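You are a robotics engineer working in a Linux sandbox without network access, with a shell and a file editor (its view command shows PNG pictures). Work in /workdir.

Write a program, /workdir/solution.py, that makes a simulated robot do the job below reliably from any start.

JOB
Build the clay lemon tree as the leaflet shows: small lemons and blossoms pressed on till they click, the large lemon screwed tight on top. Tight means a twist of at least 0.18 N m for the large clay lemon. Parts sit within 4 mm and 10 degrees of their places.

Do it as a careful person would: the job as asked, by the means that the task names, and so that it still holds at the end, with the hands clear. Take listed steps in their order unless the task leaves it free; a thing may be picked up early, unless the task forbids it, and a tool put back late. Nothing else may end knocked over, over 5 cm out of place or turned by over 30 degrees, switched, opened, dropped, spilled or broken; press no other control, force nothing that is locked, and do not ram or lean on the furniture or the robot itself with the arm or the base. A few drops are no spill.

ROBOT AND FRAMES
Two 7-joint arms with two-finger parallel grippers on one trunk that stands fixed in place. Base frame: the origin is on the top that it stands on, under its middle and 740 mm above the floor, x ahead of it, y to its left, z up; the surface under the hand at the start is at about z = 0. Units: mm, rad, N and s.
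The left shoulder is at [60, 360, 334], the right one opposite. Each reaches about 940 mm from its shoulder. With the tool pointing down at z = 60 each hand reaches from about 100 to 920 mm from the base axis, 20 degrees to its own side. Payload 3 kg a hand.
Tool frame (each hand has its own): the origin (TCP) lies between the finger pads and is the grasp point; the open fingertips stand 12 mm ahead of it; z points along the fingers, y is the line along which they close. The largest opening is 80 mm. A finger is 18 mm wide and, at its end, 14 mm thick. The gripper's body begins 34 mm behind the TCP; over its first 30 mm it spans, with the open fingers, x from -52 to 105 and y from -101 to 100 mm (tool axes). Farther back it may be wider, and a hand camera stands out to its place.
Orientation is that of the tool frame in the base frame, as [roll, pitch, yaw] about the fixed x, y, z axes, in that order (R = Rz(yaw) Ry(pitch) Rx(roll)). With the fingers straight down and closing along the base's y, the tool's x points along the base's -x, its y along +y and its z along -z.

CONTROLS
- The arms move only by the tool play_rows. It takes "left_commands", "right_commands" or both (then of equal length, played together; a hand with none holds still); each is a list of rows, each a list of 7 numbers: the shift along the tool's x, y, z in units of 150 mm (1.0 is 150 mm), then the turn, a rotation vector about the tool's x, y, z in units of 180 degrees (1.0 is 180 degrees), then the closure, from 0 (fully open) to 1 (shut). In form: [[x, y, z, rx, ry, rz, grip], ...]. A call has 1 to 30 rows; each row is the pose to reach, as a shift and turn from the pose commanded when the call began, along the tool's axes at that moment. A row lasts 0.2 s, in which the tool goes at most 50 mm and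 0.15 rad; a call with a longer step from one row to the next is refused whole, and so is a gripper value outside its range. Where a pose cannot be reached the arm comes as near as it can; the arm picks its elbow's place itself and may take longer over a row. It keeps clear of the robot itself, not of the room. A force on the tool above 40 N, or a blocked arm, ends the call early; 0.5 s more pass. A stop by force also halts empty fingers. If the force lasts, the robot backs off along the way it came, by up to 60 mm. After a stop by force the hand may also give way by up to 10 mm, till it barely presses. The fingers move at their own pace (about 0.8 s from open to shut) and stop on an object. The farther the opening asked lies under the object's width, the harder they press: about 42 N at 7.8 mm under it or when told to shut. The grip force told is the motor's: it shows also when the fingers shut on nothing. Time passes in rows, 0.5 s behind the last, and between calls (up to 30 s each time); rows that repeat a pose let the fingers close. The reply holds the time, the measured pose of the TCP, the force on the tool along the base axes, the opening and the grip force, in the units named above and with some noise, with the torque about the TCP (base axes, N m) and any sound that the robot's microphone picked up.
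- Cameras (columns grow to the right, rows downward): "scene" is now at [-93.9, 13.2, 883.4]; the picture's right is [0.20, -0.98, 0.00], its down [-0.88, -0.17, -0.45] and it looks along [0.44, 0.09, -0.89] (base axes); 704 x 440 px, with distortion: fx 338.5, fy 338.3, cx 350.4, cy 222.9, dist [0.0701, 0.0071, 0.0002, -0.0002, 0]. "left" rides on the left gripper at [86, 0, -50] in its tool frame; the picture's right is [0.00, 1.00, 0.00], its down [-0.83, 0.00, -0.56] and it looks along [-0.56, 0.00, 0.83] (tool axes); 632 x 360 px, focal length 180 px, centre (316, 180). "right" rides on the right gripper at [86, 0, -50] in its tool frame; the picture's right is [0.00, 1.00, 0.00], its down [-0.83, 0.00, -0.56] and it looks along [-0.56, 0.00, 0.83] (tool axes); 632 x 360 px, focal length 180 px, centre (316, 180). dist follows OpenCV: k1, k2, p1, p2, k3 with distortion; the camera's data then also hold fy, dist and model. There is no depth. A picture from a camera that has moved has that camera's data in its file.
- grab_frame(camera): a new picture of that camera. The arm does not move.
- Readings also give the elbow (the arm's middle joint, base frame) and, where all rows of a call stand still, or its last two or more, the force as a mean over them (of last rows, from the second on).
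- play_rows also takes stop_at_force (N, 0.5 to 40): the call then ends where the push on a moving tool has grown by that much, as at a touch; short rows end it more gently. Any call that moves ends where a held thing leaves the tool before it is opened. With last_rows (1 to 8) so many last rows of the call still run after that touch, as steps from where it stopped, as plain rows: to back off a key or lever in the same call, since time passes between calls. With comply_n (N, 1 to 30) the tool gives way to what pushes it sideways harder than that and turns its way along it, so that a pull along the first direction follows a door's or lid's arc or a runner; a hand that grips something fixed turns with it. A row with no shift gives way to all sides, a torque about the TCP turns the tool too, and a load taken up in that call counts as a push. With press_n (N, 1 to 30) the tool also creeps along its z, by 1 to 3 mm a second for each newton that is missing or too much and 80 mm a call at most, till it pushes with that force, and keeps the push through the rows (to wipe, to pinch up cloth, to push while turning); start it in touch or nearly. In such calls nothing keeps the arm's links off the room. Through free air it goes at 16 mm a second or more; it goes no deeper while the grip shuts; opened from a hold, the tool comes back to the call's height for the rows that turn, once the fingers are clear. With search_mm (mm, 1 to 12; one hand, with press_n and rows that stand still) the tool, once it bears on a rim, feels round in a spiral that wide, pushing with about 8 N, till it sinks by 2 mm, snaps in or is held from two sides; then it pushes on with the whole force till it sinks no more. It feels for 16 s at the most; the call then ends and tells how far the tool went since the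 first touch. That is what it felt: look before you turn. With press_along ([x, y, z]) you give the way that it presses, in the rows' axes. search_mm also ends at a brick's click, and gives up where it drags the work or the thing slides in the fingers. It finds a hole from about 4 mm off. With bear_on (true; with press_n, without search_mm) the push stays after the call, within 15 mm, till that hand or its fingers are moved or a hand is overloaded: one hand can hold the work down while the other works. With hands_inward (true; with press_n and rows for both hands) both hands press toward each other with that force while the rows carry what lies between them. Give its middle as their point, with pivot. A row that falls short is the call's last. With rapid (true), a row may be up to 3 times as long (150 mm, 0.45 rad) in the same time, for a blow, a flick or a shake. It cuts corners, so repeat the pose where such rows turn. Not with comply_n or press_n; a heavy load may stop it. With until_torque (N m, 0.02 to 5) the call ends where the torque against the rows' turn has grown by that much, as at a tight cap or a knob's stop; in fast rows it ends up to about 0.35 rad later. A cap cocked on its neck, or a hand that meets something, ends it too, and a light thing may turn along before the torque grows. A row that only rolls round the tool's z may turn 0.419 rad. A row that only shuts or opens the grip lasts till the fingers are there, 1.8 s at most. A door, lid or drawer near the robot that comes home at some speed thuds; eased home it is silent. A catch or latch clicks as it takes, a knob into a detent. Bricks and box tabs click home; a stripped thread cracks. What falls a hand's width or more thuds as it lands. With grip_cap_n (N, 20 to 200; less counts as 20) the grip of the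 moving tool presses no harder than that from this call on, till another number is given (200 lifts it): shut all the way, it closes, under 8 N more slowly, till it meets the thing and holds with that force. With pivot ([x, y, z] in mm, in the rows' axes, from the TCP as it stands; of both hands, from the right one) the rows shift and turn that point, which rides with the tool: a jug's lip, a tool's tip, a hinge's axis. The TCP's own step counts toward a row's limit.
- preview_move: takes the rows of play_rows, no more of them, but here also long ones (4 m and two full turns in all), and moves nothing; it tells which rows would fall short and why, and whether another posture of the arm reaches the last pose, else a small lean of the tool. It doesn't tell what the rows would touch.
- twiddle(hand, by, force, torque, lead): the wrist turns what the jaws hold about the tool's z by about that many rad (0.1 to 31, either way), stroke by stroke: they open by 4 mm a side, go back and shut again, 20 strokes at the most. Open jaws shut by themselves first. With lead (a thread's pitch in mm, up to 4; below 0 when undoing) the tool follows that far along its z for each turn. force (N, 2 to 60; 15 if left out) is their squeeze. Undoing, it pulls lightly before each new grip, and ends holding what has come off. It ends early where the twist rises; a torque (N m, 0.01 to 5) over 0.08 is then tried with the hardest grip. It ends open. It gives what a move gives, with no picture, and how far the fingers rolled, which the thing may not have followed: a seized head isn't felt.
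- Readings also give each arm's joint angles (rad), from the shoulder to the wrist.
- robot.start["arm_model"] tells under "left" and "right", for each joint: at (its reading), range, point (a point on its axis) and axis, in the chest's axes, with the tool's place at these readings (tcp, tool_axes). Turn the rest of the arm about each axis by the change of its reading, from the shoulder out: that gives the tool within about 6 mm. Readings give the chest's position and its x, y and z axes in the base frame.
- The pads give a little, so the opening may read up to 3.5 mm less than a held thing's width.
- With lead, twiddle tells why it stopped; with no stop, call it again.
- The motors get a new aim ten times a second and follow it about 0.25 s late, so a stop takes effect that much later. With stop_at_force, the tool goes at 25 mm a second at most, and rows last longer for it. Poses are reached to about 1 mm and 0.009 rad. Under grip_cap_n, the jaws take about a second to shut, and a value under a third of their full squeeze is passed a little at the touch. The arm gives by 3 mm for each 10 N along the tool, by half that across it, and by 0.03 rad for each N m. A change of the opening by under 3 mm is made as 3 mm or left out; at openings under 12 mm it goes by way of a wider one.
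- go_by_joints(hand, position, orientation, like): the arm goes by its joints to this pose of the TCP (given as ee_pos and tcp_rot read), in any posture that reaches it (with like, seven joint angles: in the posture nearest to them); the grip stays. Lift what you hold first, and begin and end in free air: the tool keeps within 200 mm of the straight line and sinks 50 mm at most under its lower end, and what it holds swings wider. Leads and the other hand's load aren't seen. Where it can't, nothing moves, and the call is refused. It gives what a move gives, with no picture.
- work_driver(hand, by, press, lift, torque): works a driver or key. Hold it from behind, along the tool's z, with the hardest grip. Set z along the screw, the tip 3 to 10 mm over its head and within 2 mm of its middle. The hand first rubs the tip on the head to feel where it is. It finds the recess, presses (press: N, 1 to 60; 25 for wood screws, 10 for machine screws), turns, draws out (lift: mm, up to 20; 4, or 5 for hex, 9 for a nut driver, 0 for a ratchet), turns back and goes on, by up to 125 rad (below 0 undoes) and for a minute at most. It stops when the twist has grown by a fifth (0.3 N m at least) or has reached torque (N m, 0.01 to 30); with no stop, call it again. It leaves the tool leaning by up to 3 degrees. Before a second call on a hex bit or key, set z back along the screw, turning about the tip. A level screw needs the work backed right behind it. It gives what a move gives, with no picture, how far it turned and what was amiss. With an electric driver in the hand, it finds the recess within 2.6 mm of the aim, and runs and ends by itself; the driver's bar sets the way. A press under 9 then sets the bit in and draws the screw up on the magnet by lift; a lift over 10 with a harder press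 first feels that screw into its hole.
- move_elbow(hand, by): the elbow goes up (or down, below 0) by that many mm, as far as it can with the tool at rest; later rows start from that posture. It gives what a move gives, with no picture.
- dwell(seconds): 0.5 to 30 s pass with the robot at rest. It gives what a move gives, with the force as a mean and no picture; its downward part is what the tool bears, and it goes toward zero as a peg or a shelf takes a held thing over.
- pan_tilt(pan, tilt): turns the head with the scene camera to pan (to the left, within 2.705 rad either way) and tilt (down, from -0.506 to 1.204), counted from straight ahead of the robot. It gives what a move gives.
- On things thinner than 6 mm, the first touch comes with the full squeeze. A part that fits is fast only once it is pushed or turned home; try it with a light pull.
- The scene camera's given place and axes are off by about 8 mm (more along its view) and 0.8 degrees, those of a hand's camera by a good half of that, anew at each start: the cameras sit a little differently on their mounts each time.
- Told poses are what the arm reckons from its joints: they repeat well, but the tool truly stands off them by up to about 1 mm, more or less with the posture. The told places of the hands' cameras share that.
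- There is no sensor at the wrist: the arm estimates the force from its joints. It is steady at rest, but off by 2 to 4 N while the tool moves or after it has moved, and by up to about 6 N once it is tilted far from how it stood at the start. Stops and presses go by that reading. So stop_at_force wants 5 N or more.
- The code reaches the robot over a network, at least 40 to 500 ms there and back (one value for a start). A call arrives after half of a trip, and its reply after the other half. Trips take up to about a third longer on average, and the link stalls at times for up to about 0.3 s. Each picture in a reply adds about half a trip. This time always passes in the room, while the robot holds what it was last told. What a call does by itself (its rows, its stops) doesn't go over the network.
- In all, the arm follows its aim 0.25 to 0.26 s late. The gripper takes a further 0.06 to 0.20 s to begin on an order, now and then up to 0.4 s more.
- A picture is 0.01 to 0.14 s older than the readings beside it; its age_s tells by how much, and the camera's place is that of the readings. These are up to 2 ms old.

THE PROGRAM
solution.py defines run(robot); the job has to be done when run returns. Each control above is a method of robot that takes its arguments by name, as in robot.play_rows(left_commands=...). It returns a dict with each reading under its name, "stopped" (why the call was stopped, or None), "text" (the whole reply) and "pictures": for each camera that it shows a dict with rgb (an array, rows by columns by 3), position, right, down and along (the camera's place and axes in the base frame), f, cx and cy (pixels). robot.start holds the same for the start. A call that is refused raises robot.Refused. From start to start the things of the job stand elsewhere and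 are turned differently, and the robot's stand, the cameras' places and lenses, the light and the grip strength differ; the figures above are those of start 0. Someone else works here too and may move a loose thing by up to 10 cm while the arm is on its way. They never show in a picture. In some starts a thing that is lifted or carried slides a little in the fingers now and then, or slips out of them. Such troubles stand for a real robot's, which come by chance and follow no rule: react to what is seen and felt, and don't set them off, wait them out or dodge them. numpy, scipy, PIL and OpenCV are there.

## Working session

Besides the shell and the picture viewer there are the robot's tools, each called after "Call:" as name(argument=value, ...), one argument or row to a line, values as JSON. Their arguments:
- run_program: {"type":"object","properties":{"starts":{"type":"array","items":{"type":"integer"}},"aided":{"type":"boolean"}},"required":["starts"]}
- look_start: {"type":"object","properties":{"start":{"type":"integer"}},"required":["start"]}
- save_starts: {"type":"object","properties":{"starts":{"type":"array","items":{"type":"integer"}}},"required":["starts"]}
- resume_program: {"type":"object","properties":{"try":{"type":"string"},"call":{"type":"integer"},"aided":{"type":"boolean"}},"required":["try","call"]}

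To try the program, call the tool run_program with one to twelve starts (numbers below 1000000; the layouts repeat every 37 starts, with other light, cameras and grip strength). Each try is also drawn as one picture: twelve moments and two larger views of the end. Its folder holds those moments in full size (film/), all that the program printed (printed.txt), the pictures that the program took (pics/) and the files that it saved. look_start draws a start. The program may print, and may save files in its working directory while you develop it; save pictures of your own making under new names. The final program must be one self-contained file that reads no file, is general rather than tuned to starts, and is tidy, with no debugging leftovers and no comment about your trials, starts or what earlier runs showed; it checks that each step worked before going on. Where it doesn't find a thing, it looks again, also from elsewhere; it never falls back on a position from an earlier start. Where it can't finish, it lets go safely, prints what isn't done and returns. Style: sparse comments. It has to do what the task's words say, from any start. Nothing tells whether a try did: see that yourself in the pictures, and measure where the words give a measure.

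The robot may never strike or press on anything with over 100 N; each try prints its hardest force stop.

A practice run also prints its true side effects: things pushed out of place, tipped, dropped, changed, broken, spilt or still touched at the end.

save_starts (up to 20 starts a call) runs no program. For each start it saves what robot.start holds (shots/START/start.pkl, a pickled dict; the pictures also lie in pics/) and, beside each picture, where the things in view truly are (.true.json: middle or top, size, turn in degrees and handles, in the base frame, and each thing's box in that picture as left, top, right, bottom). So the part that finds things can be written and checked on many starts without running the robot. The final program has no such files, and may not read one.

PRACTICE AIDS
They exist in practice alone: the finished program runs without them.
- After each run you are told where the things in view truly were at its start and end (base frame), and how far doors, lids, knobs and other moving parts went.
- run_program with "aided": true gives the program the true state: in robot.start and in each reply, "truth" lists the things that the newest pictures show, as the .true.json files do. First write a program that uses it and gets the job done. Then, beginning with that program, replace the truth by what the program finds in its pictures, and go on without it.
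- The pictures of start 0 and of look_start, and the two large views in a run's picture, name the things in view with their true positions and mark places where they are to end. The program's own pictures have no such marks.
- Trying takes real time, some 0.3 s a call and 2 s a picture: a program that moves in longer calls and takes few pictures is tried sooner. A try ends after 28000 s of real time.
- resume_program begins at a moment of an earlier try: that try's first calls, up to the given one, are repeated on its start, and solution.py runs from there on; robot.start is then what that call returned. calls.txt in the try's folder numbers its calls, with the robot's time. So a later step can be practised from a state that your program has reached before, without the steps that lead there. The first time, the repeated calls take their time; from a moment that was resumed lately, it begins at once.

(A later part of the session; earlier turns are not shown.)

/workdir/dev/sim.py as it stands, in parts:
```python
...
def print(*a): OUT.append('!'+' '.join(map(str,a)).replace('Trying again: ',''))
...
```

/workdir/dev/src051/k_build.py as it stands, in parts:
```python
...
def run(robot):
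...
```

```bash
cd /workdir && cat src/k_build.py
```

```text
# ---------------------------------------------------------------- building the tree

STEPS = [LONG_TRUNK, BIG_BRANCH, *[LEMON] * 4, *[BLOSSOM] * 4,
         LONG_TRUNK, SMALL_BRANCH, *[LEMON] * 4,
         SHORT_TRUNK, BIG_LEMON]
# The tilts from which a part settles well when it is let go, each with its cost.
RESTING = {LEMON: ((0, 1), (90, 3)), BIG_LEMON: ((90, 0),), BIG_BRANCH: ((0, 0),), SMALL_BRANCH: ((0, 0),),
           BLOSSOM: ((0, 0), (12, 3), (70, 14), (85, 15), (100, 16)),
           LONG_TRUNK: ((0, 0), (15, 3), (90, 14)), SHORT_TRUNK: ((0, 0), (15, 1), (30, 3), (90, 14))}
PEG_HEIGHT, SQUARE_PART, THREAD_START, TWIST = 11.0, 170.0, 189.0, 0.3


def held_part(arm):
    return replace(arm.held, pose=arm.pose @ arm.held.pose)


def peg_pose(branch, index):
    """The seat of a level branch under the peg's tip, leaning outward as the branch does when it is pressed."""
    seat = branch.shape.pegs[index][1]
    tip = branch.pose @ (seat + Z * PEG_HEIGHT)
    return Pose((*tip[:2], branch.pose.p[2] + seat[2]), turn(np.cross(Z, unit(tip - branch.pose.p)) * deg(3)))


class Builder(Rig):
    def __init__(self, robot):
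        super().__init__(robot)
        self.unseen = set()

    @property
    def stack(self):
        return [part for part in self.tree if part.shape not in FRUIT]

    @property
    def top(self):
        return POT_TOP + sum(part.shape.height for part in self.stack)

    def goals(self, shape):
        if shape in FRUIT:
            branch, colour = self.stack[-1], 'yellow' if shape is LEMON else 'white'
            taken = [part.seat for part in self.tree]
            return [Goal(peg_pose(branch, i), -45 * Z, SPINS, peg=i)
                    for i, (cup, _) in enumerate(branch.shape.pegs) if cup == colour and (branch, i) not in taken]
        heights = sorted({max(self.top, z) for z in (168, 160, 150, 130, 105, 0)})
        return [Goal(self.room.pot.pose @ Pose(Z * z), Z * (z - ROD_TOP - 25),
                     QUARTERS if shape.pegs else SPINS, (z - self.top) / 200 + 5 * (z > self.top + 75))
                for z in ([THREAD_START] if shape is BIG_LEMON else heights)]

    def resting_goals(self, part):
        """Open places to put the part down: upright if it stands well, or else with its top towards an arm."""
        shape, goals = part.shape, []
        for spot, cost in self.free_spots(part):
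            towards = min((arm.shoulder - spot for arm in self.arms), key=norm) * (X + Y)
            for tilt, extra in RESTING[shape] + ((np.degrees(part.tilt), 30),) * (not shape.pegs):
                for bearing in SPINS[::3] if tilt else [0.0]:
                    askew = 0.7 * abs(angle(heading(bearing), towards) - 0.8) * (tilt > 50)
                    goals.append(Goal(rest_pose(shape, spot, tilt, bearing), -50 * Z, SPINS, cost + extra + askew))
        return goals

    # taking

    def go_to_best(self, plan):
        """Brings an arm to the approach pose of the best option that it can get to."""
        for _ in range(8):
            option = plan()
            if option is NOTHING:
                break
            if not option.arm.held and abs(option.arm.gap - option.gap) > 1:
                option.arm.set_gap(option.gap)
            if option.arm.approach(option):
                return option
        return NOTHING

    def go_to_goal(self, arm, goals):
        candidates = placings(arm.held, goals, arm.width + 9)
        option = self.go_to_best(lambda: best_option(arm, candidates, self.obstacles(), arm.load))
        if option is NOTHING:
            raise Trouble(f'the {arm.held.shape.name} cannot be brought to its place in this grasp')
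        return option

    def pick(self, part, option):
        arm, view = option.arm, option.arm.look()
        seen = fit(option.part, [view], 0.4, 0.02, 0.05, (3, 2, 1.5),
                   nearby(part, [p for p in self.loose + self.tree if p is not part]))
        shift = seen.centre - option.part.centre
        least = 0.08 if part.shape is BLOSSOM else 0.3 if part.shape in LEMONS else 0.2
        if seen.score < least or norm(shift) > 4 or end_support(seen, [view]) < -0.85:
            raise Trouble(f'the {part.shape.name} does not lie as it did')
        tool = option.tool.moved(shift * (X + Y))
        if arm.line(tool, 10, 4, stop_at_force=8) and norm(arm.pose.p - tool.p) > 3:
            arm.failed.append(option.tool)
            arm.line(option.above, 15)
            raise Trouble(f'the fingers met something at the {part.shape.name}')
        arm.set_gap(0, grip_cap_n=35 if part.shape is LEMON else 25)
        if not -option.leeway < arm.gap - option.width < 2.5:
            arm.set_gap(option.gap)
            arm.line(option.above, 15)
            raise Trouble(f'the {part.shape.name} is not between the fingers')
        pose = arm.pose.inv() @ seen.pose
        gripped = part.shape.pieces[0][1] if option.width in (part.shape.width, SOCKET) else part.shape.points
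        across = (pose @ gripped)[:, 1]
        arm.held, arm.width = Part(part.shape, pose.moved(-Y * (across.min() + across.max()) / 2)), arm.gap
        self.loose.remove(part)
        if arm.line(option.above, 15, stop_at_force=25):
            raise Trouble(f'the {part.shape.name} did not come up')
        return arm

    def check_hold(self, arm, view, keen=False):
        """Measures how the part sits in the fingers; of a round one, only a slide across the line of sight shows."""
        part = held_part(arm)
        if arm.gap < arm.width - 6:
            raise Trouble(f'the {part.shape.name} has slipped out')
        if part.shape.pegs:
            kept = fit(part, [view], 0.2, 0.01, 0.01, (2, 1.5))
            slid = fit(part, [view], 2.0, 0.15, 0.1, (8, 6, 4, 2.5, 1.5))
            if slid.score > max(0.35, kept.score + (0 if keen else 0.15)):
                arm.held.pose = arm.pose.inv() @ slid.pose
            return
        slid = fit(part, [view], 3.0, 0.01, 0.03, (7, 4, 2.5, 1.5))
        across = unit(np.cross(part.centre - view.pose.p, arm.pose.R[:, 1]))
        slide = (slid.centre - part.centre) @ across
        if slid.score > 0.2 and abs(slide) > part.shape.width / 15:
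            arm.held.pose = arm.pose.inv() @ part.pose.moved(across * slide)

    def release(self, arm, above):
        arm.set_gap(arm.width + 9)
        arm.held = None
        arm.line(arm.pose.moved(Z * (above.p - arm.pose.p)), 16)

    def put_down(self, arm):
        held = arm.held
        option = self.go_to_goal(arm, self.resting_goals(held_part(arm)))
        self.check_hold(arm, arm.look())
        lowest = ((option.tool @ held.pose) @ held.shape.points)[:, 2].min() - self.room.floor(option.part.centre)
        tool = option.tool.moved(-Z * (lowest + 0.5))
        for force in (6, 7, 8):
            if arm.pose.p[2] > tool.p[2] + 5:
                arm.line(tool, 5, stop_at_force=force)
        self.loose.append(held_part(arm))
        self.release(arm, option.above)

    def plan_shift(self, part):
        return plan_transfer(self.arms, part, self.resting_goals(part), self.obstacles(part), shifting_turns(part))

    def plan_mount(self, part, limit=np.inf):
        return plan_transfer(self.arms, part, self.goals(part.shape), self.obstacles(part), mounting_turns(part), limit)

    def shift_one(self, parts):
        """Puts the first of the parts that can be taken down where, and so that, it is easier to take."""
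        for part in parts:
            if self.plan_shift(part) is not NOTHING:
                self.inspect(part)
                option = self.go_to_best(lambda: self.plan_shift(part))
                if option is not NOTHING:
                    self.put_down(self.pick(part, option))
                    return True
        return False

    def shove(self, part):
        """Pushes or rakes a part that cannot be grasped out of its corner."""
        option = self.go_to_best(lambda: plan_shove(self, part))
        if option is not NOTHING:
            arm = option.arm
            arm.failed.append(option.tool)
            with contextlib.suppress(Trouble):
                if not arm.line(option.tool, 10, stop_at_force=8):
                    arm.set_gap(min(option.gap, 0.7 * part.shape.width), grip_cap_n=25)
                    arm.line(option.tool.moved(option.part.pose.p - part.pose.p), 4, stop_at_force=12)
            if arm.gap > 3:
                arm.set_gap(arm.gap + 14)
            part.pose = part.pose.moved((arm.pose.p - option.tool.p) * (X + Y))
            arm.rise(50)
            self.survey()

    def fetch(self, shape):
        """Takes such a part in a grasp that brings it to the tree; one that lies awkwardly is shifted first."""
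        for limit in (13, 16) + (np.inf,) * 6:
            parts = sorted((p for p in self.loose if p.shape is shape),
                           key=lambda p: p.tilt + (p.score < 0.35) + self.random.uniform(0, 0.3))
            if not parts:
                raise Trouble(f'no {shape.name} was found')
            part = next((p for p in parts if self.plan_mount(p, limit) is not NOTHING), parts[0])
            self.inspect(part)
            option = self.go_to_best(lambda: self.plan_mount(part, limit))
            if option is not NOTHING:
                return self.pick(part, option)
            neighbours = sorted(nearby(part, [p for p in self.loose if p not in parts]),
                                key=lambda p: norm(p.centre - part.centre))
            if limit < np.inf:
                self.shift_one([part])
            elif not self.shift_one([part] + [p for p in parts + neighbours if p is not part]):
                self.shove(part)
        raise Trouble(f'no grasp brings the {shape.name} to the tree')

    def clear_around_pot(self):
        """Moves parts away that the grown tree would make hard to take."""
        pot = self.room.pot.pose
        crown = place_balls(pot, balls(lathe([(75, 100), (70, 130), (46, 180)], sides=16), 18))
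        for part in sorted(self.loose, key=lambda p: -norm(p.centre - pot.p)):
            if norm((part.centre - pot.p)[:2]) < 200 and part.shape is not BIG_BRANCH:
                candidates, obstacles = [c for lean in ALL_LEANS for c in grasps(part, lean)], self.obstacles(part)
                limit = min(easiest(self.arms, candidates, obstacles, 9).cost, 9) + 3
                if easiest(self.arms, candidates, np.vstack([obstacles, crown]), limit) is NOTHING:
                    self.shift_one([part])

    # mounting

    def fit_tree(self, view, pot_pose, held):
        """Copies of the pot and the tree with the top branch fitted to the view, their score, and the hub's miss."""
        parts, off_rod = [replace(part) for part in [self.room.pot] + self.tree], 0.0
        move_together(parts, pot_pose)
        for branch in [part for part in self.tree if part.shape.pegs][-1:]:
            crown = [copy for copy, part in zip(parts[1:], self.tree) if branch in (part, part.seat[0])]
            whole, others = joined(crown), [part for part in parts[1:] if part not in crown] + held
            fits = [fit(replace(whole, pose=whole.pose.turned(Z * spin)), [view],
                        (0.5, 0.5, 0.3), 0.06, 0.04, (6, 4, 2, 1.5), others)
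                    for spin in deg([0, 9, -9])]
            move_together(crown, max(fits, key=lambda p: p.score).pose)
            off_rod = norm((crown[0].pose.p - pot_pose.p)[:2])
        return parts, fit(joined(parts), [view], 0.15, 0.001, 0.003, (2, 1.5), held).score, off_rod

    def check_tree(self, view, held=()):
        """Measures the pot and the top branch again; a branch can tip and turn a little on the rod."""
        parts, held = [self.room.pot] + self.tree, list(held)
        pots = [fit(parts[0], [view], (0.15, 0.15, 0.05), 0.001, 0.003, (3, 2, 1.5), self.tree + held),
                fit(joined(parts), [view], (5, 5, 0.05), 0.001, 0.1, (9, 6, 4, 2, 1.5), held)]
        kept, moved = (self.fit_tree(view, pot.pose, held) for pot in pots)
        seen, score, _ = moved if moved[1] > max(kept[1] + 0.12 - 0.05 * (kept[2] - moved[2]), 0.25) else kept
        if score < 0.15:
            raise Trouble('the tree has been moved')
        for part, copy in zip(parts, seen):
            part.pose = copy.pose

    def line_up(self, arm, again=False):
        """Brings the held part over a goal, and tells the goal and the tool pose there after a last look."""
        shape = arm.held.shape
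        for _ in range(3):
            goals = self.goals(shape)
            option = self.go_to_goal(arm, goals)
            view = arm.look()
            self.check_hold(arm, view, again)
            if hole_astray(held_part(arm), view) or arm.held.lies and end_vote(held_part(arm), view) < -0.85:
                arm.held = arm.held.flipped
                raise Trouble(f'the {shape.name} is held the wrong way round')
            self.check_tree(view, [held_part(arm)])
            goal = self.goals(shape)[goals.index(option.goal)]
            pose = goal.pose @ option.goal.pose.inv() @ option.part.pose
            if not shape.pegs:
                now = held_part(arm).pose.R
                pose = Pose(goal.pose.p, swing(now[:, 2], goal.pose.axis) @ now)
            tool = pose @ arm.held.pose.inv()
            if norm(tool.p - option.tool.p) < 5 and norm(turn_of(tool.R @ option.tool.R.T)) < 0.12:
                return goal, tool
        raise Trouble(f'the {shape.name} cannot be brought to the tree in this grasp')

    def lower(self, arm, tool, depth):
        """Lowers the held part over a tip, which it meets that high above the tool pose, till it is there or bears."""
        arm.heard = ''
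        if arm.line(tool.moved(Z * (depth + 5)), 12, 1.0, stop_at_force=10):
            raise Trouble(f'the {arm.held.shape.name} met something over the tree')
        arm.line(tool, 4, stop_at_force=6)

    def press_on(self, arm):
        """One try only: a part that has missed its peg may have turned in the fingers, and is taken afresh."""
        shape, branch = arm.held.shape, self.stack[-1]
        goal, tool = self.line_up(arm)
        seat, above = branch.shape.pegs[goal.peg][1], tool.moved(-goal.way)
        self.lower(arm, tool, (branch.pose @ seat - goal.pose.p)[2] + PEG_HEIGHT)
        arm.push(-Z, 9, 5)
        if arm.pose.p[2] > tool.p[2] + 2.5:
            arm.push(-Z, 9, 2, search_mm=4)
        for force in (13, 18, 23, 28):
            off = arm.pose.p - tool.p
            astray = norm(off[:2]) > 6 or not -14 < off[2] < 4
            if 'snap' in arm.heard or astray or arm.push(-Z, force, 8)['stopped']:
                break
        if 'snap' not in arm.heard:
            deepest = arm.pose
            arm.line(deepest.moved(Z * 20), 15)
            if 'snap' not in arm.heard:
                arm.line(above, 16, stop_at_force=20)
                raise Trouble(f'the {shape.name} did not click')
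            arm.line(deepest, 4, stop_at_force=6)
        spin = held_part(arm).pose.R
        self.tree.append(Part(shape, Pose(branch.pose @ seat, swing(spin[:, 2], branch.pose.axis) @ spin),
                              seat=(branch, goal.peg)))
        self.release(arm, above)

    def slide_on(self, arm):
        shape = arm.held.shape
        for attempt in range(3 if shape.pegs else 1):
            goal, tool = self.line_up(arm, attempt > 0)
            self.lower(arm, tool, ROD_TOP - goal.pose.p[2])
            threaded = tool.p[2] + max(4, SQUARE_PART - goal.pose.p[2])
            if arm.pose.p[2] > tool.p[2] + 4:
                arm.line(tool, 3, stop_at_force=7)
            if arm.pose.p[2] > threaded:
                arm.push(-Z, 8, 3)
            if arm.pose.p[2] > threaded:
                arm.push(-Z, 9, 2, search_mm=4)
            if arm.pose.p[2] < threaded and norm((arm.pose.p - tool.p)[:2]) < 6:
                for _ in range(3):
                    if arm.pose.p[2] > tool.p[2] + 10:
                        arm.line(arm.pose.moved(Z * (tool.p - arm.pose.p)), 4, stop_at_force=7)
                spin, height = held_part(arm).pose.R, THREAD_START if shape is BIG_LEMON else self.top
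                self.tree.append(Part(shape, Pose(self.room.pot.pose.p + Z * height, swing(spin[:, 2], Z) @ spin)))
                return self.release(arm, tool.moved(-goal.way))
            arm.rise((tool.p - goal.way - arm.pose.p)[2], stop_at_force=20)
        raise Trouble(f'the {shape.name} did not go on the rod')

    def push_home(self, seen):
        """Takes hold of the newest part of the tree where it is seen to hang, and pushes it down."""
        candidates, obstacles = [c for lean in LEANS for c in grasps(seen, lean)], self.obstacles(self.tree[-1])
        option = self.go_to_best(lambda: easiest(self.arms, candidates, obstacles))
        if option is not NOTHING:
            arm = option.arm
            if not arm.line(option.tool, 10, stop_at_force=8):
                arm.set_gap(0, grip_cap_n=30)
                arm.push(-Z, 25 if seen.shape in FRUIT else 8, 12)
                arm.set_gap(option.gap)
            arm.line(option.above, 16)

    def in_place(self, views=()):
        """Whether the newest part of the tree is seen in its place; one that hangs too high is pushed home."""
        part, others = self.tree[-1], self.tree[:-1] + [self.room.pot]
        rises = (0, 7) if part.shape in FRUIT + (BIG_LEMON,) else np.arange(0, ROD_TOP - part.pose.p[2], 8)
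        guesses = [part.pose.moved(Z * rise).turned(Z * spin) for rise in rises
                   for spin in deg([0, 24, 48] if part.shape is BLOSSOM else [0])]
        for attempt in range(4):
            views = views if views and not attempt else self.close_views(part.centre)
            fits = [fit(replace(part, pose=pose), views, 1.2, 0.06, 0.1, (4, 2.5, 1.5), others) for pose in guesses]
            seen = max(fits, key=lambda p: p.score + 0.08 * (p is fits[0]))
            if seen.score > 0.2 and norm(seen.centre - part.centre) < 3.5:
                part.pose = seen.pose if part.shape.pegs else part.pose
                return True
            if attempt and seen.score > 0.3:
                self.push_home(seen)
        return False

    def confirm(self, arm):
        """Sees that the newest part stayed on the tree; if it is not seen there, it is looked for elsewhere."""
        self.unseen.discard(self.tree[-1])
        with contextlib.suppress(Trouble):
            view = arm.look()
            if not self.tree[-1].shape.pegs:
                self.check_tree(view)
            if self.in_place([view]):
                return
        part, pot = self.tree.pop(), self.room.pot.pose
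        self.loose.append(part)
        self.free_hands()
        self.survey()
        part.pose = self.room.pot.pose @ pot.inv() @ part.pose
        self.loose = [other for other in self.loose
                      if other.shape is not part.shape or other.lies or norm((other.centre - part.centre)[:2]) > 10]
        if part.shape not in lacking(self.loose + self.tree):
            raise Trouble(f'the {part.shape.name} did not stay on the tree')
        self.tree.append(part)
        if not self.in_place():
            self.unseen.add(part)

    def tighten(self):
        lemon = self.tree[-1]
        for _ in range(3):
            candidates = [Option(0.0, Pose(lemon.pose.p + Z * 35, tool_axes(spin)), -50 * Z, BIG_LEMON.width + 14)
                          for spin in SPINS]
            option = self.go_to_best(lambda: easiest(self.arms, candidates, self.obstacles(lemon)))
            if option is NOTHING:
                break
            arm = option.arm
            arm.heard = ''
            if not arm.line(option.tool, 10, stop_at_force=8):
                for _ in range(6):
                    reply = arm.call('twiddle', hand=arm.name, by=12.0, force=15, torque=TWIST, lead=0.8)
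                    if reply['stopped']:
                        break
                arm.set_gap(option.gap)
            arm.rise(50)
            if 'torque asked for' in arm.heard:
                lemon.pose.p[2] = self.top - BIG_LEMON.height
                return self.confirm(arm)
            self.confirm(arm)
        raise Trouble('the large lemon did not get tight')

    # the whole job

    def free_hands(self):
        for arm in self.arms:
            if arm.held and arm.gap < arm.width - 6:
                arm.held = None
            for _ in range(4):
                if not arm.parked and arm.gaps(arm.q[None], self.obstacles())[0] < 10:
                    arm.rise(25, stop_at_force=15)
            if arm.held:
                self.put_down(arm)

    def persist(self, action, *arguments):
        for attempt in range(10):
            try:
                if attempt:
                    self.free_hands()
                    (self.survey if attempt % 3 else self.measure)()
                return action(*arguments)
            except Trouble as trouble:
                print(f'Trying again: {trouble}')
        raise Trouble('too many tries failed')

    def add(self, shape, count):
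        self.shift_one([part for part in self.loose if part.centre[2] > POT_TOP])
        if len(self.tree) < count:
            arm = self.fetch(shape)
            (self.press_on if shape in FRUIT else self.slide_on)(arm)
            self.confirm(arm)
        if shape is BIG_LEMON:
            self.tighten()

    def build(self):
        self.overview()
        self.measure()
        for count, shape in enumerate(STEPS, 1):
            if shape is BIG_BRANCH:
                self.persist(self.clear_around_pot)
            self.persist(self.add, shape, count)


def run(robot):
    builder = Builder(robot)
    try:
        builder.build()
        unseen = ', '.join(part.shape.name for part in builder.unseen)
        print(f'Not seen in place: {unseen}.' if unseen else 'The lemon tree is built.')
    except Trouble as trouble:
        left = [shape.name for shape in STEPS[len(builder.tree):]] + ['tightening the large lemon']
        print(f'Not finished: {trouble}. Still to do: {", ".join(left)}.')
        with contextlib.suppress(Trouble):
            builder.free_hands()
    for arm in builder.arms:
        with contextlib.suppress(Trouble):
            arm.park()
```

```bash
cd /workdir && cat src/h_plan.py
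```

```text
# ---------------------------------------------------------------- choosing grasps

@dataclass(eq=False)
class Goal:
    """Where a part is let go; it comes in along the way and may be spun about its axis by any of the spins."""
    pose: Pose
    way: np.ndarray
    spins: np.ndarray
    cost: float = 0.0
    peg: int = None


@dataclass
class Option:
    """A tool pose, the way in from its approach pose, and the posture for that approach."""
    cost: float
    tool: Pose = None
    way: np.ndarray = None
    gap: float = 0.0
    part: Part = None
    goal: Goal = None
    width: float = 0.0
    leeway: float = 0.0
    arm: Arm = None
    q: np.ndarray = None

    @property
    def above(self):
        return self.tool.moved(-self.way)


NOTHING = Option(np.inf)
SPINS = np.arange(24) * np.pi / 12
FINE_SPINS = np.arange(48) * np.pi / 24
LEANS = deg([0, 15, -15, 30, -30, 45, -45, 60, -60, 75, -75, 90, -90])
ALL_LEANS = deg(np.arange(-165, 181, 15))
SOCKET = 15.0
LEAN_TOLL = {LEMON: 2.0, BLOSSOM: 4.0, BIG_BRANCH: 3.0, SMALL_BRANCH: 3.0,
             BIG_LEMON: 1.5, LONG_TRUNK: 1.0, SHORT_TRUNK: 1.0}
# How far the fingers stay short of the middle, and how much wider they open than the part, each with its cost.
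DEPTHS = ((0, 0.0), (3, 0.7), (6, 1.5), (8.5, 4.0))
MARGINS = ((16, 0.0), (9, 1.0), (5, 4.0))


def way_gaps(arm, options, way, obstacles, load=NO_BALLS):
    """Least clearance of the hand on its way to each of the options; the load counts only at the way's beginning."""
    p, R = np.array([c.tool.p for c in options]), np.array([c.tool.R for c in options])
    least = np.full(len(options), 1e3)
    for share in (0, 1, 0.2, 0.4, 0.7):
        live = least > -2
        if live.any():
            room = arm.hand_gaps((p - way * share)[live], R[live], options[0].gap,
                                 obstacles, load if share == 1 else NO_BALLS)
            least[live] = np.minimum(least[live], room)
    return least


def best_option(arm, candidates, obstacles, load=NO_BALLS, limit=np.inf):
    """The cheapest of the candidates that leaves the hand and the arm clear all the way in."""
    candidates = [replace(c, cost=c.cost + arm.distrust(c.tool)) for c in candidates if c.cost < limit]
    for gap in sorted({c.gap for c in candidates}):
        group = [c for c in candidates if c.gap == gap]
        least = way_gaps(arm, group, np.array([c.way for c in group]), obstacles, load)
        for c, room in zip(group, least):
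            c.cost = c.cost + 0.06 * max(8 - room, 0) ** 2 + 8 * max(2 - room, 0) if room > 1 else np.inf
    queue = sorted(candidates, key=lambda c: c.cost)
    best = NOTHING
    while queue and queue[0].cost + 0.7 < min(best.cost, limit):
        batch, queue = [c for c in queue[:16] if c.cost < limit], queue[16:]
        for c, q, cost in zip(batch, *arm.postures([[c.above, c.tool] for c in batch], obstacles)):
            if c.cost + cost < min(best.cost, limit):
                best = replace(c, cost=c.cost + cost, arm=arm, q=q)
    return best


def easiest(arms, candidates, obstacles, limit=np.inf):
    return min((best_option(arm, candidates, obstacles, limit=limit) for arm in arms), key=lambda option: option.cost)


def pinch(points, across):
    """The middle between the places where jaws that close in that direction meet the points, and their opening then."""
    extent = points @ across
    contacts = [points[np.abs(extent - end) < 0.4].mean(0) for end in (extent.min(), extent.max())]
    return np.mean(contacts, 0), float(np.round(np.ptp(extent)))


def grasps(part, lean, spin=0.0, skew=0.0):
    """Ways to take the part with the tool leaning that much from its axis.

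    The spin is counted from the twigs or petals. With a skew, the hand is turned about the vertical afterwards.
    """
    shape, height, width = part.shape, part.shape.waist, part.shape.width
    poses, spins = [level_frame(part.pose)], FINE_SPINS if part.lies else SPINS
    if shape.pegs:
        poses, spins, height = [part.pose], QUARTERS, 8 + 12 * np.cos(lean) + 9 * abs(np.sin(lean))
    elif shape is BLOSSOM and np.cos(lean) < -0.3:
        height, width = 1.0, SOCKET
    elif shape is BLOSSOM and not part.lies:
        poses, spins = [part.pose], np.arange(10) * np.pi / 5
    elif shape in TRUNKS and not skew:
        poses.append(poses[0] @ Pose(Z * shape.height, DOWN))
    found = []
    for pose, about in itertools.product(poses, spins + spin):
        middle, R = pose @ (Z * height), turn(Z * skew) @ pose.R @ tool_axes(about, lean)
        if R[2, 2] > -0.4 or abs(R[2, 1]) > 0.55:
            continue
        if skew:
            middle, width = pinch(pose @ shape.points, R[:, 1])
        way, taken = -50 * unit(Z - R[:, 1] * R[2, 1]), part if shape is BLOSSOM else replace(part, pose=pose)
        for (back, shallow), (margin, narrow) in itertools.product(DEPTHS[:1] if shape.pegs else DEPTHS, MARGINS):
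            cost, tool = 6 * abs(R[2, 1]) + shallow + narrow, Pose(middle - R[:, 2] * back, R)
            found.append(Option(cost, tool, way, width + margin, taken,
                                width=width, leeway=0.3 * width if skew else 4.0))
    return found


def mounting_turns(part):
    """Cost, lean, spin and skew of the grasps in which the part can be put on the tree."""
    spins = [(0.0, 0)]
    if part.shape.pegs:
        spins = [(0.0, spin) for spin in range(0, 90, 15)]
    elif part.shape is BLOSSOM and not part.lies:
        spins += [(1.5, 9), (1.5, -9), (2.5, 18)]
    return [(LEAN_TOLL[part.shape] * abs(lean) + 0.2 * (lean < 0) + cost, lean, deg(spin), 0.0)
            for lean in LEANS for cost, spin in spins]


def shifting_turns(part):
    """The same for all grasps that lift the part; those between the usual ones are tried last."""
    turns = [(cost, spin, 0) for cost, lean, spin, _ in mounting_turns(part) if not lean]
    if not part.lies:
        turns += [(6.0, deg(spin), 0) for spin in (5, -5)]
    else:
        awkward = 3.0 * (part.shape not in LEMONS)
        turns += [((6.0 if skew % 30 else 3.0) + awkward * np.sin(deg(2 * skew)) ** 2, 0.0, skew)
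                  for skew in range(-75, 91, 15) if skew]
    return [(cost + rare, lean + deg(off), spin, deg(skew)) for lean in ALL_LEANS
            for cost, spin, skew in turns for rare, off in ((0, 0), (5, 5), (5, 10))]


def shove_option(part, gap, flip, bearing, length, askew, lean, roll, x, z):
    """A finger behind the part, to push it with the spot x, z of its face: the inner one if the hand is open."""
    yaw = bearing + askew - np.pi / 2
    R = turn(heading(yaw) * roll) @ tool_axes(yaw + flip, lean)
    points, push = part.pose @ part.shape.points, R[:, 1] * np.cos(flip)
    rear = points[np.argmin(points @ push)]
    aim = (rear + part.pose @ (Z * part.shape.height / 2)) / 2
    p = aim + push * ((rear - aim) @ push + (gap / 2 - 4 if gap else -24)) - R @ (x, 0, z)
    cost = 15 * askew ** 2 + 10 * roll ** 2 + (x / 3) ** 2 + (max(z - 5, 0) / 3) ** 2 + 3 * (not gap)
    return Option(cost, Pose(p, R), -50 * Z, gap, replace(part, pose=part.pose.moved(heading(bearing) * length)))


def plan_shove(rig, part):
    """The best stroke that takes the part to a more open place without it or the hand meeting anything."""
    obstacles, cover, arm, found = rig.obstacles(part), part.balls + (0, 0, 3, 0), rig.arms[0], []

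    def part_gaps(strokes):
        paths = [cover[:, :3] + strokes[:, None] * share for share in np.linspace(0, 1, 9)]
        return np.min([np.minimum((rig.room.distance(path) - cover[:, 3]).min(1),
                                  ball_gaps(path, cover[:, 3], obstacles)) for path in paths], 0)

    def costs_of(trials, gap, flip):
        options = [shove_option(part, gap, flip, *trial) for trial in trials.T]
        strokes = np.array([option.part.pose.p - part.pose.p for option in options])
        shut = [replace(option, gap=min(gap, part.shape.width)) for option in options]
        room = np.minimum(way_gaps(arm, options, -50 * Z, obstacles), way_gaps(arm, shut, -strokes, obstacles))
        least = np.minimum(room, part_gaps(strokes) + allowance)
        costs = np.minimum(2 * rig.crowding(part.centre * (X + Y) + strokes, part), 50)
        costs += [option.cost for option in options]
        costs += 0.2 * np.maximum(6 - room, 0) ** 2 + 10 * np.maximum(2 - least, 0)
        found.extend(replace(option, cost=cost) for option, cost, spare in zip(options, costs, least) if spare > 1)
        return costs

    allowance = 4 - min(part_gaps(np.zeros((1, 3)))[0], 2)
    for gap, flip, bearing in itertools.product((OPEN, 0.0), (0, np.pi), QUARTERS):
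        ranges = [(bearing - 0.8, bearing + 0.8), (35, 80), (-0.45, 0.45),
                  (-1.05, 1.05), (-0.15, 0.35), (-10, 10), (0, 22)]
        differential_evolution(costs_of, ranges, (gap, flip), maxiter=25, popsize=10,
                               polish=False, updating='deferred', vectorized=True)
    return easiest(rig.arms, found, np.vstack([obstacles, part.balls - (0, 0, 0, 3)]))


def placings(held, goals, gap):
    """Tool poses that bring the held part to the goals."""
    found = []
    for goal in goals:
        for spin in goal.spins:
            pose = goal.pose @ Pose(R=turn(Z * spin))
            tool = pose @ held.pose.inv()
            if tool.R[2, 2] < 0.3 and abs(tool.R[2, 1]) < 0.35:
                found.append(Option(goal.cost + 3 * abs(tool.R[2, 1]), tool,
                                    goal.way, gap, replace(held, pose=pose), goal))
    return found


def plan_transfer(arms, part, goals, obstacles, turns, limit=np.inf):
    """The best grasp from which the same arm can bring the part to one of the goals with some room to spare."""
    around = np.vstack([obstacles, part.balls - (0, 0, 0, 4)])
    arms = sorted(arms, key=lambda a: norm(a.shoulder - part.centre))
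    best = NOTHING
    for (cost, lean, spin, skew), arm in itertools.product(sorted(turns), arms):
        spare = min(best.cost, limit) - cost
        if spare < 2:
            break
        pick = best_option(arm, grasps(part, lean, spin, skew), around, limit=spare - 2)
        if pick is not NOTHING:
            held = replace(part, pose=pick.tool.inv() @ pick.part.pose)
            place = best_option(arm, placings(held, goals, pick.width + 10),
                                obstacles + (0, 0, 0, 1), held.balls, spare - pick.cost - 0.5)
            if place is not NOTHING:
                best = replace(pick, cost=cost + pick.cost + place.cost)
    return best


def plan_view(arms, target, obstacles, earlier=()):
    """A close view of the target with a free line of sight, from a side not used in the earlier views."""
    sights = obstacles[norm(obstacles[:, :3] - target) > 30]
    best = NOTHING
    for arm in sorted(arms, key=lambda a: a.parked):
        candidates = []
        for distance, lean, yaw in itertools.product((150, 200, 270), deg([0, 25, 55, -25]), SPINS[::2]):
            tool = arm.aim(target, distance, yaw, lean)
            eye = tool @ arm.mount.p
            line = np.linspace(target, eye, 16)[None, 2:]
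            cost = (distance - 150) / 30 + 4 * (lean - 0.2) ** 2 + 2 * (lean < 0) + arm.parked
            cost += 0.4 * np.clip(16 - ball_gaps(line, np.zeros(14), sights)[0], 0, 20)
            cost += sum(8 * max(0.9 - angle(eye - target, view.pose.p - target), 0) for view in earlier)
            candidates.append(Option(cost, tool, np.zeros(3), arm.gap))
        option = best_option(arm, candidates, obstacles + (0, 0, 0, 15), limit=best.cost)
        best = option if option.cost < best.cost else best
    return best
```

```bash
cd /workdir && sleep 150; cat /tmp/sim28.txt | tail -50
```

```text
bash: line 389: /usr/bin/time: No such file or directory
```

```bash
cd /workdir && cat > dev/peak.py <<'E'
import sys, subprocess, resource, time
t=time.time()
subprocess.run(sys.argv[1:])
print('peak MB', resource.getrusage(resource.RUSAGE_CHILDREN).ru_maxrss/1024, 'secs', round(time.time()-t))
E
python dev/peak.py python dev/sim.py 28 2>&1 | tail -30; nproc; free -m
```

```text
28 ok 200s 547c [b2L-35c16>0] [lt0R-35c16>0] [sl87L-57c10>90] sl90L-60c15 st1L15c12 [ll96L143c13>90]
peak MB 141.265625 secs 200
2
               total        used        free      shared  buff/cache   available
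Mem:            3984         377        3483          13         385        3607
Swap:              0           0           0
```

```bash
cd /workdir && cat src/*.py > solution.py && python -m py_compile solution.py && awk 'length>120' solution.py | wc -l && rm -rf dev/src052 && cp -r src dev/src052; cat /sys/fs/cgroup/memory.events 2>/dev/null
```

```text
0
```

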